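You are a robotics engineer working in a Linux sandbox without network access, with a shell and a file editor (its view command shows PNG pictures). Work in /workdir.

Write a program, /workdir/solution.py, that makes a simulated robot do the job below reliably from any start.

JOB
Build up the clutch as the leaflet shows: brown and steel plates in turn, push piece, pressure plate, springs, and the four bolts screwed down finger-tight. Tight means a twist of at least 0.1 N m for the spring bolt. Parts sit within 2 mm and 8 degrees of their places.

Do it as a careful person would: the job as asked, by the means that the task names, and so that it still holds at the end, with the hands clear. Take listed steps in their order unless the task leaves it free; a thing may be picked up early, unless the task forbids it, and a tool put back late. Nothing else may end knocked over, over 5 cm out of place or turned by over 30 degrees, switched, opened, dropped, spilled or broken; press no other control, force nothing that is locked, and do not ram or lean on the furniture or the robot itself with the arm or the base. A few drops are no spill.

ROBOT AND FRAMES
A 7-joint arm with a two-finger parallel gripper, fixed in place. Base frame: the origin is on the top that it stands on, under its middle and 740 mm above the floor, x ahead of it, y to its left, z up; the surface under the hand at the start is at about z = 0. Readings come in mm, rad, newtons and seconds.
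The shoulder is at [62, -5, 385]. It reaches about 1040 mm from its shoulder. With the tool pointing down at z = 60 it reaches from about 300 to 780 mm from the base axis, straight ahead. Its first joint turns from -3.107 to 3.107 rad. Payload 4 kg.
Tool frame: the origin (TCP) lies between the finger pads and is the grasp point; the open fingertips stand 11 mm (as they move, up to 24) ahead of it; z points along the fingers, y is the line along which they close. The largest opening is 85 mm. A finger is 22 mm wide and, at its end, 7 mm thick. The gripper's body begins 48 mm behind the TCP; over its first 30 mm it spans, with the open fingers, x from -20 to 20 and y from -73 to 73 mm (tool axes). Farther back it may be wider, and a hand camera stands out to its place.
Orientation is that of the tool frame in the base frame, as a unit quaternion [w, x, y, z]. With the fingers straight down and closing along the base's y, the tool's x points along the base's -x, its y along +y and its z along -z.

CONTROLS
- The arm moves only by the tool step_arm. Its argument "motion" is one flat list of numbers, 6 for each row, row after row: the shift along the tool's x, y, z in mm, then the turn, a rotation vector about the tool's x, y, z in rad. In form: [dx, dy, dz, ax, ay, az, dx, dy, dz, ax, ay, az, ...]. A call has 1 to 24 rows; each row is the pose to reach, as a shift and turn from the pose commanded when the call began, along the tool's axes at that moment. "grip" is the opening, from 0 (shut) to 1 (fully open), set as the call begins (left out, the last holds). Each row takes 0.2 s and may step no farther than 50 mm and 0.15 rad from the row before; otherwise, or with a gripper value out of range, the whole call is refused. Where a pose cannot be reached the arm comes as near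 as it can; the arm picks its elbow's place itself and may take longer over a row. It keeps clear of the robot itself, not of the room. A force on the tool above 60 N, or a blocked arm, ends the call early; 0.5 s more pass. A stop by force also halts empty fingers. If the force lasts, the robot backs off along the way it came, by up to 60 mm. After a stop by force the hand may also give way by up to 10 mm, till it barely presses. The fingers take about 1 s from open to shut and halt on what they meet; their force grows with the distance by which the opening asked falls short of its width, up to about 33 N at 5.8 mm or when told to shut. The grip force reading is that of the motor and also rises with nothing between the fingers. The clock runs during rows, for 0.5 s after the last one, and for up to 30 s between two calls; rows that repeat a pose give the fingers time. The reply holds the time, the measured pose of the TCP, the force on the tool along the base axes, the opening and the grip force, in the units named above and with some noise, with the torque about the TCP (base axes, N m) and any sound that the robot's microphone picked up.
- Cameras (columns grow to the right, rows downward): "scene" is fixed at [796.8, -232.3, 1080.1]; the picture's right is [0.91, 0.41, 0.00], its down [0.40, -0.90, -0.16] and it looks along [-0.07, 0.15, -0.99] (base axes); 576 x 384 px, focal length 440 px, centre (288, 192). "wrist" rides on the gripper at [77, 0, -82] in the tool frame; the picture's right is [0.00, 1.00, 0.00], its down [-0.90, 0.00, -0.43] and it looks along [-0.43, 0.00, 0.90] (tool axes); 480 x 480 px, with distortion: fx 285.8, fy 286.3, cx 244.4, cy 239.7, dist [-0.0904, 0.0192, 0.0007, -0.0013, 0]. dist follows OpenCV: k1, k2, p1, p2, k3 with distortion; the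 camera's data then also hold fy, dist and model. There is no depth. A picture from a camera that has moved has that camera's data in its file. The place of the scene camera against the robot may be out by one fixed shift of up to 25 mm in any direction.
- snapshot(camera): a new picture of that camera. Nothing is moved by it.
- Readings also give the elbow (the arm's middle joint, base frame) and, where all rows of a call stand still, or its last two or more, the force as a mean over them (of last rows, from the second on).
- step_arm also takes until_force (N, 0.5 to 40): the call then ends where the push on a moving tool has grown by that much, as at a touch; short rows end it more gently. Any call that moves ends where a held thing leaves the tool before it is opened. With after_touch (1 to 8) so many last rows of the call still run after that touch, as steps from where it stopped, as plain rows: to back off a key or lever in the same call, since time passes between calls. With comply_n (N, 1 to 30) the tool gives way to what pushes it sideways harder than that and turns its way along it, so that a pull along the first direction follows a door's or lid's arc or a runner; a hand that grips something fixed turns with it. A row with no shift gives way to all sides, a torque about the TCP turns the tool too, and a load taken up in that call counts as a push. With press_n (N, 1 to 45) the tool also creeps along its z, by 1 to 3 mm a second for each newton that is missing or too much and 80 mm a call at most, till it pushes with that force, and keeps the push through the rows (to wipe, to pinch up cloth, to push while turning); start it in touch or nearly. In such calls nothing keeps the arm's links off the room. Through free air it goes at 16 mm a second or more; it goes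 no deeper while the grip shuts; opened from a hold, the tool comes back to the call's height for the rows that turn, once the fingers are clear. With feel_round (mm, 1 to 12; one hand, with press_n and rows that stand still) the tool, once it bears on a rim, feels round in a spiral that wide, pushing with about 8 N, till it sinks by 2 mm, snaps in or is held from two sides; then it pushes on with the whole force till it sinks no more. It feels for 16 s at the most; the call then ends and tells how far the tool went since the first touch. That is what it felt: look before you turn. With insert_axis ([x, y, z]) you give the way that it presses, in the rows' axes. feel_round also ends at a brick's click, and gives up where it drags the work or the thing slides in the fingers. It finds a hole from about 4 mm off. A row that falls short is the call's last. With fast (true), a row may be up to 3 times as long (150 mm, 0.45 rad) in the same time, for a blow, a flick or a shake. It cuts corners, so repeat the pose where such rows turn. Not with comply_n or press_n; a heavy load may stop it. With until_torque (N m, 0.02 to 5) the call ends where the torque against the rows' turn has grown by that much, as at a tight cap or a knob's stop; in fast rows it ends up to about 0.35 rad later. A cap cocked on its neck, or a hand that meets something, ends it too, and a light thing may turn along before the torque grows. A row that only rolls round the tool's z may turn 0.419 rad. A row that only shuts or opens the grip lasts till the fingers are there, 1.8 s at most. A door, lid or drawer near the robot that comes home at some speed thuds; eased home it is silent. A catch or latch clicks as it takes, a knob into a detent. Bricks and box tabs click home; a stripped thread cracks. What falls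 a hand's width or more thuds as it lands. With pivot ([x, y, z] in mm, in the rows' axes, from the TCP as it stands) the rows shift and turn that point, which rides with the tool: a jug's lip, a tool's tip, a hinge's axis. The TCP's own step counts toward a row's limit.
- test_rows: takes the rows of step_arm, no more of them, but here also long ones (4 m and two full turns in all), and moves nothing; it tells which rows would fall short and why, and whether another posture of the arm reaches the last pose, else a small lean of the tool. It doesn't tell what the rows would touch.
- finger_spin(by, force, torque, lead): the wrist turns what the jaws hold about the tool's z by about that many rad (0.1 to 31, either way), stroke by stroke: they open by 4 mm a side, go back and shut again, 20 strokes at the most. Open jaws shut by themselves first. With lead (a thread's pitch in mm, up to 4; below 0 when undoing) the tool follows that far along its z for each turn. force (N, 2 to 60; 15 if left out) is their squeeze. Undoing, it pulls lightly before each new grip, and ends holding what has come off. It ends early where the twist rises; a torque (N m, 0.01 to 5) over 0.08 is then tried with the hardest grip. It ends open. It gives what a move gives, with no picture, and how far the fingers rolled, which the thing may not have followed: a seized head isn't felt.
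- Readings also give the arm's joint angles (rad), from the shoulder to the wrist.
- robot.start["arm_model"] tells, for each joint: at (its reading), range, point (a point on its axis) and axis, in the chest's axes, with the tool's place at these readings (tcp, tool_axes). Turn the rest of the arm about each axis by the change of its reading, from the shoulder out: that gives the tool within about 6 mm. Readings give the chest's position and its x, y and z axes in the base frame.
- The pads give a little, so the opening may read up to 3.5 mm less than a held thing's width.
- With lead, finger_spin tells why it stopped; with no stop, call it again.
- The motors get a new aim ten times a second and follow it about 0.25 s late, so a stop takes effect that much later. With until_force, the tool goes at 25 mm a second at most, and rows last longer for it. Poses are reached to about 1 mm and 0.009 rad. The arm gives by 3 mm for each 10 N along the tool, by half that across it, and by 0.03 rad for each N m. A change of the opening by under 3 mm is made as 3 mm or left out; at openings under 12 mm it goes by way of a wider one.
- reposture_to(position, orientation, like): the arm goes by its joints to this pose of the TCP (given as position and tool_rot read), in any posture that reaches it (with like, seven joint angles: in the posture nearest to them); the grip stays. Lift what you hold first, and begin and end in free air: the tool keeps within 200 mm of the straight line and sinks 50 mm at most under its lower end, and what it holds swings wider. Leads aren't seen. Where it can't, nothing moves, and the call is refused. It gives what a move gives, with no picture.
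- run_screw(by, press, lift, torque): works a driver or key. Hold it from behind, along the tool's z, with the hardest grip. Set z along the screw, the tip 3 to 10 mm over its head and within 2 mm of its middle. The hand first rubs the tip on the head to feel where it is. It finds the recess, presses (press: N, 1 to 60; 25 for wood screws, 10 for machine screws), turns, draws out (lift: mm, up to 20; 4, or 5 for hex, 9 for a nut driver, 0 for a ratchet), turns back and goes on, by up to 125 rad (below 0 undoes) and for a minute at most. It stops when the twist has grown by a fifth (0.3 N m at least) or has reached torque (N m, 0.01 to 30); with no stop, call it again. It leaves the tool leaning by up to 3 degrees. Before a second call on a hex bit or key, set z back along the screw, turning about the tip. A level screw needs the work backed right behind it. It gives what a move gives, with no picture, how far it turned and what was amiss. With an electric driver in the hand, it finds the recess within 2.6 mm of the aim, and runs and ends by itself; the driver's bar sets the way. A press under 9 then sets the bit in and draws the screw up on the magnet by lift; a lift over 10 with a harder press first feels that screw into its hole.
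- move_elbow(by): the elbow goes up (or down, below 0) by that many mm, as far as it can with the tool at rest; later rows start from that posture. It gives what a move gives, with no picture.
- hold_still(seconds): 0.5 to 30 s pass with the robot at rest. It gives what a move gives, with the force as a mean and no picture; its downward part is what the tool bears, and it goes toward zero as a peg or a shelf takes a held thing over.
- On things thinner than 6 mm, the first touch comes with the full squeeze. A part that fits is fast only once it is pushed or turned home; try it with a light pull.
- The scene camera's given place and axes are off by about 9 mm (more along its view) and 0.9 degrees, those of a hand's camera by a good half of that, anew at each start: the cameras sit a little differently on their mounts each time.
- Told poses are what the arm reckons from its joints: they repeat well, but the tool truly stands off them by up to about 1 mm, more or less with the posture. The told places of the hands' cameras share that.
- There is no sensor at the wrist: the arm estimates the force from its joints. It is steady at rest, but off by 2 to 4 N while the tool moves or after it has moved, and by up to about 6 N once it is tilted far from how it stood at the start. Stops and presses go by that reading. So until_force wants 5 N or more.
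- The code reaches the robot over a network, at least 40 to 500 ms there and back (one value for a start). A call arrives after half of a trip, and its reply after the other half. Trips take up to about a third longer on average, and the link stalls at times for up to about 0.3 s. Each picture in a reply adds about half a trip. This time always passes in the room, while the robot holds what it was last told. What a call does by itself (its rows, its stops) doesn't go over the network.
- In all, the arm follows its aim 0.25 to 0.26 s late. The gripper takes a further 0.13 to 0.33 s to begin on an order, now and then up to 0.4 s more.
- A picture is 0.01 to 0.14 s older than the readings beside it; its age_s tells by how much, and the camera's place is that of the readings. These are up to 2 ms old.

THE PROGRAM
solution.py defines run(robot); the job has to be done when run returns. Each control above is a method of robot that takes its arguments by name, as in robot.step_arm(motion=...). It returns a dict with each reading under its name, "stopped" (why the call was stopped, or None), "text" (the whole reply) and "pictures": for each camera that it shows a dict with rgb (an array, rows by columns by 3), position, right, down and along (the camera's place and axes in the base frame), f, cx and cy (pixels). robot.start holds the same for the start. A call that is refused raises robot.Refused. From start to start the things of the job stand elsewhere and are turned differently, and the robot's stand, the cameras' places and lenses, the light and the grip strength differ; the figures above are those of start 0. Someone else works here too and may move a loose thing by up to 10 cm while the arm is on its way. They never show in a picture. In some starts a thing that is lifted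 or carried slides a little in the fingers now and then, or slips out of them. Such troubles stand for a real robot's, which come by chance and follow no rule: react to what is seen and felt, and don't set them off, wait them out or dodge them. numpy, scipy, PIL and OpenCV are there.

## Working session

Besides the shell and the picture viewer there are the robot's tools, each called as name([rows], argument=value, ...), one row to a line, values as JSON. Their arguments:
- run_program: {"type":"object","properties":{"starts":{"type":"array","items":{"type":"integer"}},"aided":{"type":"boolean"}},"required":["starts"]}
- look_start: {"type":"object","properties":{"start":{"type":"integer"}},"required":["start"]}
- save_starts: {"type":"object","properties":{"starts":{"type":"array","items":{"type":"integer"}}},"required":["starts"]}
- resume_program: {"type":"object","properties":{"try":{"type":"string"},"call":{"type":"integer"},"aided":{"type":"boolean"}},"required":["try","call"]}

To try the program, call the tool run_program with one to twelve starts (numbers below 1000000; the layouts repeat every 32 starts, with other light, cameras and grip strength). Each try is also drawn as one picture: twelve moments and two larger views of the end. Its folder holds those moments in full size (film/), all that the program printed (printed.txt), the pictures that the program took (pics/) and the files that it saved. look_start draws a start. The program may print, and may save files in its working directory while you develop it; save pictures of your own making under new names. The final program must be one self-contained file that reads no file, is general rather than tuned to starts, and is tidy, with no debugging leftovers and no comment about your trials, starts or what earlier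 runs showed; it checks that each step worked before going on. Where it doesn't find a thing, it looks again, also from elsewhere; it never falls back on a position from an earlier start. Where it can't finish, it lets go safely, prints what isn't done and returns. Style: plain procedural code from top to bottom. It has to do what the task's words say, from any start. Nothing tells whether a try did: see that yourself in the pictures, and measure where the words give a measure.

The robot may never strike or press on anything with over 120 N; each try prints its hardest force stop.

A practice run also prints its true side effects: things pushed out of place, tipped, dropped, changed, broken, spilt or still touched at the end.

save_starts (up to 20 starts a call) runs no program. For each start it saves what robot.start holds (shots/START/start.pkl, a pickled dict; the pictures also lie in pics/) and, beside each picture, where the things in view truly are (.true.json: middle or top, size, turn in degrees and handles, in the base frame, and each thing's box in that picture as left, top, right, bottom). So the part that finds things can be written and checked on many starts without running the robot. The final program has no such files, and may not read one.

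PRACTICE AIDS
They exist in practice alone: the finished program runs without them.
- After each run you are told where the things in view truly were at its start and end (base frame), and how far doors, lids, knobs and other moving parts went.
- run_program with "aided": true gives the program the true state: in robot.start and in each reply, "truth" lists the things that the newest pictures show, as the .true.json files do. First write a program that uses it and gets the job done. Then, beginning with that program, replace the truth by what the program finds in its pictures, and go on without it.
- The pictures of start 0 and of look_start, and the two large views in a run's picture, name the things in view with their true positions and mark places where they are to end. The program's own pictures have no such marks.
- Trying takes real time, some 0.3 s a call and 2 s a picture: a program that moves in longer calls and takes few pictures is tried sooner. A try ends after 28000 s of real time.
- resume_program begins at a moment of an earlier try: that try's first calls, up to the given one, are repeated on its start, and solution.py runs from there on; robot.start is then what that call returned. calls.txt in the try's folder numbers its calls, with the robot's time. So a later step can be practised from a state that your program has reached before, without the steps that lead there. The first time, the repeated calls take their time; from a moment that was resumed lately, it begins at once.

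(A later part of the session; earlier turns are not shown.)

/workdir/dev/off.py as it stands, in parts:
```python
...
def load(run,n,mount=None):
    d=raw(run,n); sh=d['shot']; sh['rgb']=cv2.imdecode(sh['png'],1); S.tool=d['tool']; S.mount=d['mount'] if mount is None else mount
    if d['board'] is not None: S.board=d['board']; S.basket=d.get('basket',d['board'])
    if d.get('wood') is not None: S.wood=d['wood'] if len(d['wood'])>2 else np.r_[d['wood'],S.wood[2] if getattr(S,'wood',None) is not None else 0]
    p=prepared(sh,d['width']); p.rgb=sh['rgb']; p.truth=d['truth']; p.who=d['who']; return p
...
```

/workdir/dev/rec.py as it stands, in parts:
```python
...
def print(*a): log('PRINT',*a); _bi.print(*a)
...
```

View /workdir/v/a.png

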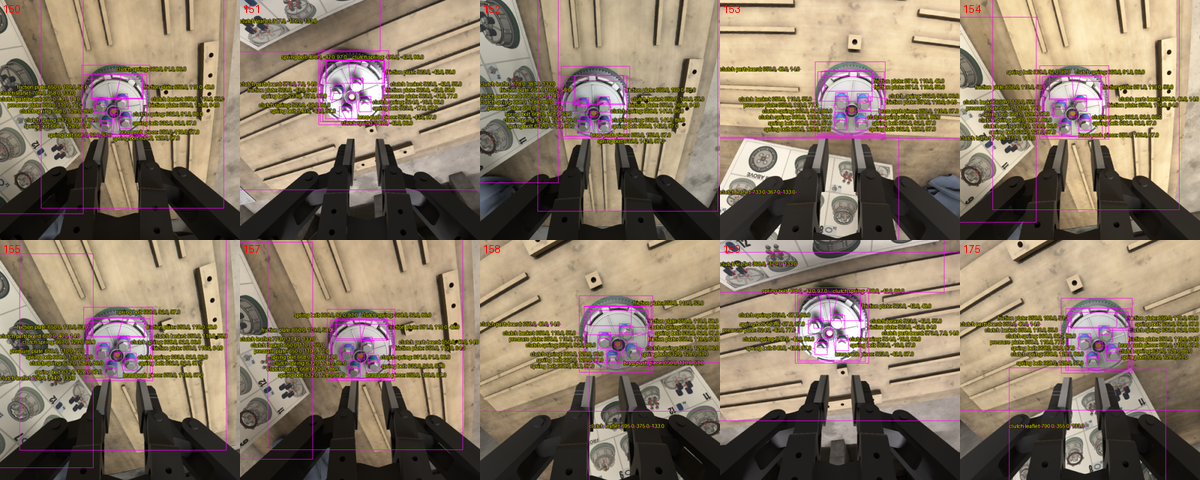

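run_program(starts=[192,193,194,197,199,202,204,208,212,220])

```text
start 192: the program ran to its end; ended at 1774 s after 658 calls; force stops 0; side effects: none; picture: runs/034_start192/film.png
truly, at the start (base frame, mm): friction plate middle [470.0, -38.0, 24.0], turned 0.0 degrees; steel clutch plate middle [830.0, -38.0, 23.0], turned 7.0 degrees; friction plate middle [320.0, -38.0, 24.0], turned 14.0 degrees; steel clutch plate middle [980.0, -38.0, 23.0], turned 21.0 degrees; friction plate middle [470.0, 118.0, 24.0], turned 28.0 degrees; steel clutch plate middle [980.0, 118.0, 23.0], turned 35.0 degrees; friction plate middle [320.0, 118.0, 24.0], turned 42.0 degrees; brass push piece middle [650.0, 0.0, 31.0], turned 0.0 degrees; pressure plate middle [830.0, 118.0, 34.0], turned 0.0 degrees; clutch spring middle [575.0, -42.0, 25.0], turned 0.0 degrees; clutch spring middle [744.0, -6.0, 25.0], turned 93.0 degrees; clutch spring middle [686.0, -68.0, 25.0], turned 44.0 degrees; clutch spring middle [728.0, -56.0, 25.0], turned 164.0 degrees; spring bolt middle [676.0, -139.0, 13.0], turned -80.0 degrees; spring bolt middle [630.0, -95.0, 27.0], turned 0.0 degrees; spring bolt middle [561.0, -126.0, 13.0], turned -149.0 degrees
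truly, at the end (base frame, mm): friction plate middle [650.0, 109.0, 48.0], turned 0.0 degrees; friction plate middle [650.0, 110.0, 53.0], turned 90.0 degrees; friction plate middle [650.0, 110.0, 58.0], turned 45.0 degrees; friction plate middle [650.0, 109.0, 64.0], turned 45.0 degrees; brass push piece middle [650.0, 109.0, 67.0], turned 2.0 degrees; pressure plate middle [650.0, 110.0, 77.0], turned 0.0 degrees; clutch spring middle [632.0, 92.0, 86.0], turned 12.0 degrees; clutch spring middle [667.0, 91.0, 86.0], turned 46.0 degrees; clutch spring middle [667.0, 128.0, 86.0], turned 58.0 degrees; clutch spring middle [633.0, 128.0, 86.0], turned 140.0 degrees; spring bolt middle [632.0, 92.0, 97.0], turned -55.0 degrees; spring bolt middle [668.0, 128.0, 97.0], turned 37.0 degrees; spring bolt middle [632.0, 128.0, 97.0], turned -168.0 degrees; spring bolt middle [668.0, 92.0, 97.0], turned 44.0 degrees; clutch basket middle [650.0, 110.0, 55.0], turned 0.0 degrees; clutch parts board middle [650.0, 40.0, 14.0], turned 0.0 degrees
The clutch is built up and its four bolts are finger-tight.

start 193: the program ran to its end; ended at 1700 s after 672 calls; force stops 0; side effects: none; picture: runs/034_start193/film.png
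truly, at the start (base frame, mm): friction plate middle [755.0, -65.0, 24.0], turned 135.0 degrees; steel clutch plate middle [501.0, 190.0, 23.0], turned 142.0 degrees; friction plate middle [861.0, -171.0, 24.0], turned 149.0 degrees; steel clutch plate middle [394.0, 296.0, 23.0], turned 156.0 degrees; friction plate middle [645.0, -175.0, 24.0], turned 163.0 degrees; steel clutch plate middle [284.0, 185.0, 23.0], turned 170.0 degrees; friction plate middle [751.0, -281.0, 24.0], turned 177.0 degrees; brass push piece middle [601.0, 36.0, 31.0], turned 135.0 degrees; pressure plate middle [390.0, 79.0, 34.0], turned 135.0 degrees; clutch spring middle [684.0, 12.0, 25.0], turned 135.0 degrees; clutch spring middle [648.0, 48.0, 25.0], turned -175.0 degrees; clutch spring middle [613.0, 83.0, 25.0], turned -125.0 degrees; clutch spring middle [556.0, 108.0, 25.0], turned -73.0 degrees; spring bolt middle [769.0, 48.0, 13.0], turned -150.0 degrees; spring bolt middle [813.0, 12.0, 13.0], turned -24.0 degrees; spring bolt middle [642.0, 187.0, 13.0], turned -160.0 degrees
truly, at the end (base frame, mm): friction plate middle [523.0, -42.0, 58.0], turned 180.0 degrees; friction plate middle [524.0, -42.0, 64.0], turned 180.0 degrees; brass push piece middle [524.0, -42.0, 67.0], turned 83.0 degrees; pressure plate middle [523.0, -43.0, 77.0], turned 136.0 degrees; clutch spring middle [523.0, -68.0, 86.0], turned 141.0 degrees; clutch spring middle [499.0, -42.0, 86.0], turned 174.0 degrees; clutch spring middle [549.0, -42.0, 86.0], turned -122.0 degrees; clutch spring middle [523.0, -17.0, 86.0], turned -81.0 degrees; spring bolt middle [523.0, -67.0, 97.0], turned 179.0 degrees; spring bolt middle [523.0, -17.0, 97.0], turned -85.0 degrees; spring bolt middle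 [549.0, -42.0, 97.0], turned -159.0 degrees; spring bolt middle [498.0, -42.0, 97.0], turned 125.0 degrees; clutch basket middle [523.0, -42.0, 55.0], turned 135.0 degrees; clutch parts board middle [573.0, 7.0, 14.0], turned 135.0 degrees; clutch leaflet middle [308.0, -217.0, 133.0], turned 131.0 degrees
The clutch is built up and its four bolts are finger-tight.

start 194: the program ran to its end; ended at 2026 s after 765 calls; force stops 0; side effects: none; picture: runs/034_start194/film.png
truly, at the start (base frame, mm): friction plate middle [470.0, -38.0, 24.0], turned 0.0 degrees; steel clutch plate middle [830.0, -38.0, 23.0], turned 7.0 degrees; friction plate middle [320.0, -38.0, 24.0], turned 14.0 degrees; steel clutch plate middle [980.0, -38.0, 23.0], turned 21.0 degrees; friction plate middle [470.0, 118.0, 24.0], turned 28.0 degrees; steel clutch plate middle [980.0, 118.0, 23.0], turned 35.0 degrees; friction plate middle [320.0, 118.0, 24.0], turned 42.0 degrees; brass push piece middle [577.0, -2.0, 30.0], turned -175.0 degrees; pressure plate middle [830.0, 118.0, 34.0], turned 0.0 degrees; clutch spring middle [585.0, -58.0, 25.0], turned 135.0 degrees; clutch spring middle [625.0, -42.0, 25.0], turned 50.0 degrees; clutch spring middle [675.0, -42.0, 25.0], turned 100.0 degrees; clutch spring middle [721.0, -64.0, 25.0], turned 63.0 degrees; spring bolt middle [579.0, -146.0, 11.0], turned 173.0 degrees; spring bolt middle [764.0, -137.0, 11.0], turned 161.0 degrees; spring bolt middle [629.0, -94.0, 27.0], turned 3.0 degrees
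truly, at the end (base frame, mm): friction plate middle [650.0, 110.0, 48.0], turned 0.0 degrees; friction plate middle [650.0, 110.0, 53.0], turned 90.0 degrees; friction plate middle [650.0, 110.0, 58.0], turned 45.0 degrees; friction plate middle [650.0, 110.0, 64.0], turned 45.0 degrees; brass push piece middle [650.0, 110.0, 67.0], turned -173.0 degrees; pressure plate middle [650.0, 110.0, 77.0], turned 0.0 degrees; clutch spring middle [632.0, 127.0, 86.0], turned 168.0 degrees; clutch spring middle [667.0, 128.0, 86.0], turned 53.0 degrees; clutch spring middle [632.0, 91.0, 86.0], turned 101.0 degrees; clutch spring middle [668.0, 92.0, 86.0], turned 38.0 degrees; spring bolt middle [668.0, 128.0, 97.0], turned 156.0 degrees; spring bolt middle [632.0, 128.0, 97.0], turned -174.0 degrees; spring bolt middle [632.0, 92.0, 97.0], turned -24.0 degrees; spring bolt middle [668.0, 92.0, 97.0], turned 99.0 degrees; clutch basket middle [650.0, 110.0, 55.0], turned 0.0 degrees; clutch parts board middle [650.0, 40.0, 14.0], turned 0.0 degrees
The clutch is built up and its four bolts are finger-tight.

start 197: the program ran to its end; ended at 1740 s after 692 calls; force stops 0; side effects: none; picture: runs/034_start197/film.png
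truly, at the start (base frame, mm): friction plate middle [685.0, -135.0, 24.0], turned 135.0 degrees; steel clutch plate middle [430.0, 119.0, 23.0], turned 142.0 degrees; friction plate middle [791.0, -242.0, 24.0], turned 149.0 degrees; steel clutch plate middle [324.0, 225.0, 23.0], turned 156.0 degrees; friction plate middle [574.0, -246.0, 24.0], turned 163.0 degrees; steel clutch plate middle [214.0, 115.0, 23.0], turned 170.0 degrees; friction plate middle [680.0, -352.0, 24.0], turned 177.0 degrees; brass push piece middle [530.0, -35.0, 31.0], turned 135.0 degrees; pressure plate middle [320.0, 9.0, 34.0], turned 135.0 degrees; clutch spring middle [613.0, -58.0, 25.0], turned 135.0 degrees; clutch spring middle [564.0, 7.0, 25.0], turned 9.0 degrees; clutch spring middle [530.0, 39.0, 25.0], turned 43.0 degrees; clutch spring middle [357.0, -67.0, 25.0], turned -51.0 degrees; spring bolt middle [646.0, 33.0, 13.0], turned 100.0 degrees; spring bolt middle [592.0, 96.0, 13.0], turned 89.0 degrees; spring bolt middle [537.0, 154.0, 13.0], turned -134.0 degrees
truly, at the end (base frame, mm): friction plate middle [453.0, -113.0, 53.0], turned -135.0 degrees; friction plate middle [453.0, -113.0, 58.0], turned 180.0 degrees; friction plate middle [453.0, -113.0, 64.0], turned 89.0 degrees; brass push piece middle [452.0, -112.0, 67.0], turned 83.0 degrees; pressure plate middle [453.0, -113.0, 77.0], turned 135.0 degrees; clutch spring middle [453.0, -138.0, 86.0], turned 141.0 degrees; clutch spring middle [427.0, -113.0, 86.0], turned -10.0 degrees; clutch spring middle [478.0, -114.0, 86.0], turned 35.0 degrees; clutch spring middle [453.0, -88.0, 86.0], turned -51.0 degrees; spring bolt middle [427.0, -113.0, 97.0], turned 82.0 degrees; spring bolt middle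 [478.0, -113.0, 97.0], turned 66.0 degrees; spring bolt middle [453.0, -87.0, 97.0], turned 170.0 degrees; spring bolt middle [453.0, -138.0, 97.0], turned -98.0 degrees; clutch basket middle [453.0, -113.0, 55.0], turned 135.0 degrees; clutch parts board middle [502.0, -63.0, 14.0], turned 135.0 degrees; clutch leaflet middle [228.0, -282.0, 133.0], turned 119.0 degrees
The clutch is built up and its four bolts are finger-tight.

start 199: the program ran to its end; ended at 1751 s after 675 calls; force stops 0; side effects: none; picture: runs/034_start199/film.png
truly, at the start (base frame, mm): friction plate middle [470.0, -38.0, 24.0], turned 0.0 degrees; steel clutch plate middle [830.0, -38.0, 23.0], turned 7.0 degrees; friction plate middle [320.0, -38.0, 24.0], turned 14.0 degrees; steel clutch plate middle [980.0, -38.0, 23.0], turned 21.0 degrees; friction plate middle [470.0, 118.0, 24.0], turned 28.0 degrees; steel clutch plate middle [980.0, 118.0, 23.0], turned 35.0 degrees; friction plate middle [320.0, 118.0, 24.0], turned 42.0 degrees; brass push piece middle [650.0, 0.0, 31.0], turned 0.0 degrees; pressure plate middle [830.0, 118.0, 34.0], turned 0.0 degrees; clutch spring middle [642.0, -60.0, 25.0], turned -76.0 degrees; clutch spring middle [743.0, 2.0, 25.0], turned 164.0 degrees; clutch spring middle [693.0, -64.0, 25.0], turned 67.0 degrees; clutch spring middle [749.0, 115.0, 25.0], turned 82.0 degrees; spring bolt middle [719.0, -134.0, 11.0], turned 144.0 degrees; spring bolt middle [556.0, -138.0, 13.0], turned -126.0 degrees; spring bolt middle [653.0, -134.0, 13.0], turned -167.0 degrees
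truly, at the end (base frame, mm): friction plate middle [651.0, 110.0, 53.0], turned 90.0 degrees; friction plate middle [650.0, 110.0, 58.0], turned 45.0 degrees; friction plate middle [650.0, 110.0, 64.0], turned 45.0 degrees; brass push piece middle [650.0, 110.0, 67.0], turned -1.0 degrees; pressure plate middle [651.0, 110.0, 77.0], turned -1.0 degrees; clutch spring middle [668.0, 128.0, 86.0], turned -69.0 degrees; clutch spring middle [632.0, 128.0, 86.0], turned 179.0 degrees; clutch spring middle [632.0, 92.0, 86.0], turned 66.0 degrees; clutch spring middle [668.0, 92.0, 86.0], turned 82.0 degrees; spring bolt middle [632.0, 92.0, 97.0], turned 106.0 degrees; spring bolt middle [632.0, 128.0, 97.0], turned 165.0 degrees; spring bolt middle [668.0, 128.0, 97.0], turned -153.0 degrees; spring bolt middle [668.0, 92.0, 97.0], turned -75.0 degrees; clutch basket middle [650.0, 110.0, 55.0], turned 0.0 degrees; clutch parts board middle [650.0, 40.0, 14.0], turned 0.0 degrees; clutch leaflet middle [770.0, 366.0, 133.0], turned 9.0 degrees
The clutch is built up and its four bolts are finger-tight.

start 202: the program ran to its end; ended at 1744 s after 663 calls; force stops 0; side effects: none; picture: runs/034_start202/film.png
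truly, at the start (base frame, mm): friction plate middle [470.0, -38.0, 24.0], turned 0.0 degrees; steel clutch plate middle [830.0, -38.0, 23.0], turned 7.0 degrees; friction plate middle [320.0, -38.0, 24.0], turned 14.0 degrees; steel clutch plate middle [980.0, -38.0, 23.0], turned 21.0 degrees; friction plate middle [470.0, 118.0, 24.0], turned 28.0 degrees; steel clutch plate middle [980.0, 118.0, 23.0], turned 35.0 degrees; friction plate middle [320.0, 118.0, 24.0], turned 42.0 degrees; brass push piece middle [650.0, 0.0, 31.0], turned 0.0 degrees; pressure plate middle [830.0, 118.0, 34.0], turned 0.0 degrees; clutch spring middle [575.0, -42.0, 25.0], turned 0.0 degrees; clutch spring middle [609.0, -52.0, 25.0], turned -176.0 degrees; clutch spring middle [675.0, -42.0, 25.0], turned 100.0 degrees; clutch spring middle [733.0, -4.0, 25.0], turned 130.0 degrees; spring bolt middle [643.0, -136.0, 13.0], turned -10.0 degrees; spring bolt middle [607.0, -129.0, 13.0], turned -179.0 degrees; spring bolt middle [543.0, -131.0, 13.0], turned 95.0 degrees
truly, at the end (base frame, mm): friction plate middle [650.0, 110.0, 58.0], turned 44.0 degrees; friction plate middle [650.0, 110.0, 64.0], turned 44.0 degrees; brass push piece middle [650.0, 110.0, 67.0], turned 3.0 degrees; pressure plate middle [650.0, 110.0, 77.0], turned -1.0 degrees; clutch spring middle [632.0, 129.0, 86.0], turned -31.0 degrees; clutch spring middle [632.0, 92.0, 86.0], turned -175.0 degrees; clutch spring middle [668.0, 128.0, 86.0], turned 110.0 degrees; clutch spring middle [668.0, 92.0, 86.0], turned 170.0 degrees; spring bolt middle [668.0, 128.0, 97.0], turned -42.0 degrees; spring bolt middle [632.0, 92.0, 97.0], turned 176.0 degrees; spring bolt middle [632.0, 128.0, 97.0],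 turned 43.0 degrees; spring bolt middle [668.0, 92.0, 97.0], turned -165.0 degrees; clutch basket middle [650.0, 110.0, 55.0], turned 0.0 degrees; clutch parts board middle [650.0, 40.0, 14.0], turned 0.0 degrees; clutch leaflet middle [780.0, 341.0, 133.0], turned 8.0 degrees
The clutch is built up and its four bolts are finger-tight.

start 204: the program ran to its end; ended at 1840 s after 725 calls; force stops 0; side effects: none; picture: runs/034_start204/film.png
truly, at the start (base frame, mm): friction plate middle [755.0, -65.0, 24.0], turned 135.0 degrees; steel clutch plate middle [501.0, 190.0, 23.0], turned 142.0 degrees; friction plate middle [861.0, -171.0, 24.0], turned 149.0 degrees; steel clutch plate middle [394.0, 296.0, 23.0], turned 156.0 degrees; friction plate middle [645.0, -175.0, 24.0], turned 163.0 degrees; steel clutch plate middle [284.0, 185.0, 23.0], turned 170.0 degrees; friction plate middle [751.0, -281.0, 24.0], turned 177.0 degrees; brass push piece middle [564.0, 60.0, 30.0], turned 84.0 degrees; pressure plate middle [390.0, 79.0, 34.0], turned 135.0 degrees; clutch spring middle [684.0, 12.0, 25.0], turned 135.0 degrees; clutch spring middle [648.0, 48.0, 25.0], turned -175.0 degrees; clutch spring middle [622.0, 96.0, 25.0], turned 137.0 degrees; clutch spring middle [578.0, 118.0, 25.0], turned -75.0 degrees; spring bolt middle [736.0, 83.0, 13.0], turned -32.0 degrees; spring bolt middle [677.0, 151.0, 13.0], turned -138.0 degrees; spring bolt middle [704.0, 118.0, 13.0], turned 47.0 degrees
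truly, at the end (base frame, mm): friction plate middle [523.0, -42.0, 58.0], turned 180.0 degrees; friction plate middle [523.0, -43.0, 64.0], turned 90.0 degrees; brass push piece middle [523.0, -42.0, 67.0], turned 112.0 degrees; pressure plate middle [523.0, -42.0, 77.0], turned 136.0 degrees; clutch spring middle [523.0, -68.0, 86.0], turned 128.0 degrees; clutch spring middle [497.0, -42.0, 86.0], turned 172.0 degrees; clutch spring middle [524.0, -17.0, 86.0], turned 101.0 degrees; clutch spring middle [549.0, -43.0, 86.0], turned -95.0 degrees; spring bolt middle [523.0, -68.0, 97.0], turned -49.0 degrees; spring bolt middle [549.0, -42.0, 97.0], turned -156.0 degrees; spring bolt middle [498.0, -42.0, 97.0], turned 59.0 degrees; spring bolt middle [523.0, -17.0, 97.0], turned 53.0 degrees; clutch basket middle [523.0, -42.0, 55.0], turned 135.0 degrees; clutch parts board middle [573.0, 7.0, 14.0], turned 135.0 degrees; clutch leaflet middle [324.0, -199.0, 133.0], turned 129.0 degrees
The clutch is built up and its four bolts are finger-tight.

start 208: the program ran to its end; ended at 1859 s after 748 calls; force stops 0; side effects: none; picture: runs/034_start208/film.png
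truly, at the start (base frame, mm): friction plate middle [755.0, -65.0, 24.0], turned 135.0 degrees; steel clutch plate middle [501.0, 190.0, 23.0], turned 142.0 degrees; friction plate middle [861.0, -171.0, 24.0], turned 149.0 degrees; steel clutch plate middle [394.0, 296.0, 23.0], turned 156.0 degrees; friction plate middle [645.0, -175.0, 24.0], turned 163.0 degrees; steel clutch plate middle [284.0, 185.0, 23.0], turned 170.0 degrees; friction plate middle [751.0, -281.0, 24.0], turned 177.0 degrees; brass push piece middle [637.0, -13.0, 30.0], turned 113.0 degrees; pressure plate middle [390.0, 79.0, 34.0], turned 135.0 degrees; clutch spring middle [684.0, 12.0, 25.0], turned 135.0 degrees; clutch spring middle [648.0, 48.0, 25.0], turned -175.0 degrees; clutch spring middle [580.0, 131.0, 25.0], turned -50.0 degrees; clutch spring middle [538.0, 87.0, 25.0], turned 72.0 degrees; spring bolt middle [760.0, 14.0, 25.0], turned -138.0 degrees; spring bolt middle [593.0, 236.0, 13.0], turned 8.0 degrees; spring bolt middle [672.0, 161.0, 13.0], turned -68.0 degrees
truly, at the end (base frame, mm): friction plate middle [524.0, -42.0, 53.0], turned -136.0 degrees; friction plate middle [523.0, -42.0, 64.0], turned 180.0 degrees; brass push piece middle [524.0, -42.0, 67.0], turned 84.0 degrees; pressure plate middle [524.0, -41.0, 77.0], turned 135.0 degrees; clutch spring middle [549.0, -41.0, 86.0], turned 140.0 degrees; clutch spring middle [499.0, -42.0, 86.0], turned 171.0 degrees; clutch spring middle [524.0, -67.0, 86.0], turned -69.0 degrees; clutch spring middle [524.0, -16.0, 86.0], turned 68.0 degrees; spring bolt middle [524.0, -68.0, 97.0], turned -92.0 degrees; spring bolt middle [524.0, -17.0, 97.0], turned -65.0 degrees; spring bolt middle [498.0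, -42.0, 97.0], turned -34.0 degrees; spring bolt middle [549.0, -42.0, 97.0], turned 41.0 degrees; clutch basket middle [524.0, -42.0, 55.0], turned 135.0 degrees; clutch parts board middle [573.0, 7.0, 14.0], turned 135.0 degrees; clutch leaflet middle [310.0, -207.0, 133.0], turned 148.0 degrees
The clutch is built up and its four bolts are finger-tight.

start 212: the program ran to its end; ended at 1749 s after 665 calls; force stops 0; side effects: none; picture: runs/034_start212/film.png
truly, at the start (base frame, mm): friction plate middle [470.0, -38.0, 24.0], turned 0.0 degrees; steel clutch plate middle [830.0, -38.0, 23.0], turned 7.0 degrees; friction plate middle [320.0, -38.0, 24.0], turned 14.0 degrees; steel clutch plate middle [980.0, -38.0, 23.0], turned 21.0 degrees; friction plate middle [470.0, 118.0, 24.0], turned 28.0 degrees; steel clutch plate middle [980.0, 118.0, 23.0], turned 35.0 degrees; friction plate middle [320.0, 118.0, 24.0], turned 42.0 degrees; brass push piece middle [667.0, 1.0, 30.0], turned -132.0 degrees; pressure plate middle [830.0, 118.0, 34.0], turned 0.0 degrees; clutch spring middle [575.0, -42.0, 25.0], turned 0.0 degrees; clutch spring middle [625.0, -42.0, 25.0], turned 50.0 degrees; clutch spring middle [675.0, -42.0, 25.0], turned 100.0 degrees; clutch spring middle [751.0, 147.0, 25.0], turned 1.0 degrees; spring bolt middle [539.0, -138.0, 13.0], turned -146.0 degrees; spring bolt middle [643.0, -139.0, 13.0], turned 48.0 degrees; spring bolt middle [670.0, -95.0, 27.0], turned 0.0 degrees
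truly, at the end (base frame, mm): friction plate middle [651.0, 109.0, 48.0], turned 0.0 degrees; friction plate middle [650.0, 110.0, 58.0], turned 45.0 degrees; friction plate middle [650.0, 110.0, 64.0], turned 45.0 degrees; brass push piece middle [650.0, 110.0, 67.0], turned -139.0 degrees; pressure plate middle [651.0, 110.0, 77.0], turned -91.0 degrees; clutch spring middle [632.0, 127.0, 86.0], turned 2.0 degrees; clutch spring middle [632.0, 92.0, 86.0], turned 62.0 degrees; clutch spring middle [668.0, 127.0, 86.0], turned 104.0 degrees; clutch spring middle [668.0, 91.0, 86.0], turned -9.0 degrees; spring bolt middle [668.0, 92.0, 97.0], turned -179.0 degrees; spring bolt middle [668.0, 128.0, 97.0], turned 92.0 degrees; spring bolt middle [632.0, 92.0, 97.0], turned -38.0 degrees; spring bolt middle [632.0, 128.0, 97.0], turned -67.0 degrees; clutch basket middle [650.0, 110.0, 55.0], turned 0.0 degrees; clutch parts board middle [650.0, 40.0, 14.0], turned 0.0 degrees; clutch leaflet middle [803.0, 355.0, 133.0], turned 3.0 degrees
The clutch is built up and its four bolts are finger-tight.

start 220: the program ran to its end; ended at 1687 s after 666 calls; force stops 0; side effects: none; picture: runs/034_start220/film.png
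truly, at the start (base frame, mm): friction plate middle [755.0, -65.0, 24.0], turned 135.0 degrees; steel clutch plate middle [501.0, 190.0, 23.0], turned 142.0 degrees; friction plate middle [861.0, -171.0, 24.0], turned 149.0 degrees; steel clutch plate middle [394.0, 296.0, 23.0], turned 156.0 degrees; friction plate middle [645.0, -175.0, 24.0], turned 163.0 degrees; steel clutch plate middle [284.0, 185.0, 23.0], turned 170.0 degrees; friction plate middle [751.0, -281.0, 24.0], turned 177.0 degrees; brass push piece middle [601.0, 36.0, 31.0], turned 135.0 degrees; pressure plate middle [390.0, 79.0, 34.0], turned 135.0 degrees; clutch spring middle [684.0, 12.0, 25.0], turned 135.0 degrees; clutch spring middle [552.0, 84.0, 25.0], turned -151.0 degrees; clutch spring middle [613.0, 83.0, 25.0], turned -125.0 degrees; clutch spring middle [670.0, 50.0, 25.0], turned -139.0 degrees; spring bolt middle [711.0, 60.0, 27.0], turned 135.0 degrees; spring bolt middle [617.0, 179.0, 25.0], turned 25.0 degrees; spring bolt middle [666.0, 147.0, 13.0], turned -27.0 degrees
truly, at the end (base frame, mm): friction plate middle [523.0, -42.0, 48.0], turned 135.0 degrees; friction plate middle [523.0, -42.0, 58.0], turned -180.0 degrees; friction plate middle [524.0, -42.0, 64.0], turned 180.0 degrees; brass push piece middle [523.0, -42.0, 67.0], turned 85.0 degrees; pressure plate middle [523.0, -42.0, 77.0], turned 135.0 degrees; clutch spring middle [523.0, -68.0, 86.0], turned 106.0 degrees; clutch spring middle [523.0, -17.0, 86.0], turned -158.0 degrees; clutch spring middle [498.0, -43.0, 86.0], turned -128.0 degrees; clutch spring middle [548.0, -42.0, 86.0], turned 156.0 degrees; spring bolt middle [523.0, -68.0, 97.0], turned 111.0 degrees; spring bolt middle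 [523.0, -17.0, 97.0], turned -12.0 degrees; spring bolt middle [549.0, -42.0, 97.0], turned -14.0 degrees; spring bolt middle [498.0, -42.0, 97.0], turned -52.0 degrees; clutch basket middle [523.0, -42.0, 55.0], turned 135.0 degrees; clutch parts board middle [573.0, 7.0, 14.0], turned 135.0 degrees; clutch leaflet middle [328.0, -186.0, 133.0], turned 141.0 degrees
The clutch is built up and its four bolts are finger-tight.
```

```bash
cd /workdir; cat > dev/sv3.py <<'E'
import sys,glob,json,os,numpy as np
from PIL import Image, ImageDraw
tiles=[]
for d in sorted(glob.glob('/workdir/runs/03[34]_start*')):
    F=sorted((f for f in glob.glob(d+'/pics/*.json') if not os.path.basename(f).startswith('000')),key=lambda f:int(os.path.basename(f).split('_')[0]))
    C=[l.split() for l in open(d+'/calls.txt')]; snaps=[i for i,c in enumerate(C) if c[3]=='snapshot']; assert len(F)==len(snaps)
    hi=[('wrist' in f and json.load(open(f))['position'][2]>285) for f in F]+[False]; out=[]; k=0
    while k<len(F):
        if hi[k]:
            e=k
            while hi[e]: e+=1
            if e-k>=6 and k>15:
                steps=sum(c[3]=='step_arm' for c in C[snaps[k-1]:snaps[k]]); before=sum(c[3]=='step_arm' for c in C[snaps[k-2]:snaps[k-1]])
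                out.append(f"{C[snaps[k]][1]}s steps {before},{steps} camz {json.load(open(F[k-1]))['position'][2]:.0f}")
                for f in (F[k-1],):
                    im=Image.open(f[:-4]+'png').convert('RGB').resize((200,200),Image.LANCZOS); ImageDraw.Draw(im).text((3,3),f'{d[-3:]} {C[snaps[k]][1]}',fill='red'); tiles.append(im)
            k=e
        else: k+=1
    print(d[-3:],out)
M=Image.new('RGB',(1200,200*((len(tiles)+5)//6)))
for i,t in enumerate(tiles): M.paste(t,(200*(i%6),200*(i//6)))
M.save('/workdir/v/a.png')
E
python3 dev/sv3.py; md5sum solution.py runs/034_start220/solution.py runs/033_start150/solution.py
```

```text
150 []
151 ['237.9s steps 10,4 camz 170', '793.9s steps 1,9 camz 182']
152 ['182.4s steps 1,0 camz 254', '424.8s steps 6,4 camz 145']
153 []
154 []
155 []
157 ['283.8s steps 10,4 camz 118', '1488.0s steps 1,11 camz 168']
158 []
159 []
175 ['420.5s steps 1,9 camz 192', '778.1s steps 1,0 camz 176']
192 []
193 ['191.0s steps 1,12 camz 140']
194 []
197 []
199 []
202 []
204 ['697.5s steps 1,10 camz 179', '849.7s steps 1,0 camz 178']
208 []
212 []
220 []
99a619328bb056772a2a464cb3b1a8aa  solution.py
99a619328bb056772a2a464cb3b1a8aa  runs/034_start220/solution.py
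99a619328bb056772a2a464cb3b1a8aa  runs/033_start150/solution.py
```

View /workdir/v/a.png

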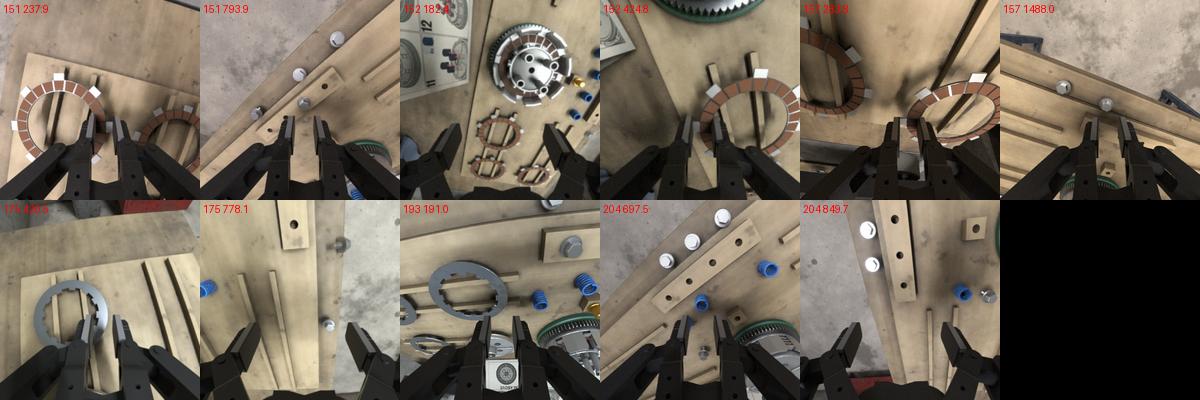

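```bash
cd /workdir; python3 - <<'E'
import glob,json,os,numpy as np
from PIL import Image, ImageDraw
def pics(s):
    d=glob.glob(f'/workdir/runs/03[34]_start{s}')[0]
    F=sorted((f for f in glob.glob(d+'/pics/*.json') if not os.path.basename(f).startswith('000')),key=lambda f:int(os.path.basename(f).split('_')[0]))
    T=[float(l.split()[1]) for l in open(d+'/calls.txt') if 'snapshot' in l]; return F,T
tiles=[]
def add(s,t,ks):
    F,T=pics(s); k=T.index(t)
    for j in ks:
        im=Image.open(F[k+j][:-4]+'png').convert('RGB').resize((200,200),Image.LANCZOS); ImageDraw.Draw(im).text((3,3),f'{s} {T[k+j]}',fill='red'); tiles.append(im)
add(152,182.4,(-4,-3,-2,10,11,12))
for s,t,n in ((151,237.9,9),(151,793.9,9),(152,424.8,10),(157,283.8,9),(157,1488.0,9),(175,420.5,10),(193,191.0,9),(204,697.5,9),(175,778.1,10)): add(s,t,(1,n+1))
M=Image.new('RGB',(1200,800))
for i,t in enumerate(tiles): M.paste(t,(200*(i%6),200*(i//6)))
M.save('/workdir/v/a.png')
E
```

```text
(no output)
```

View /workdir/v/a.png

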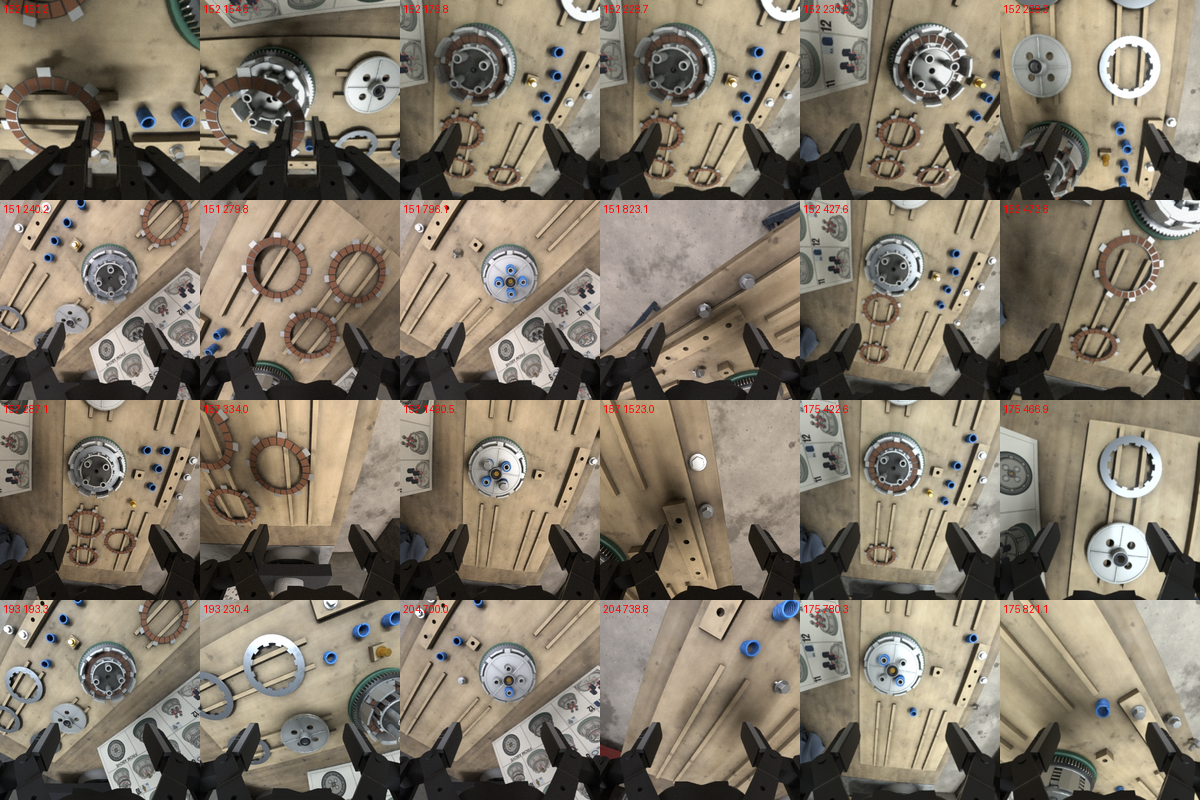

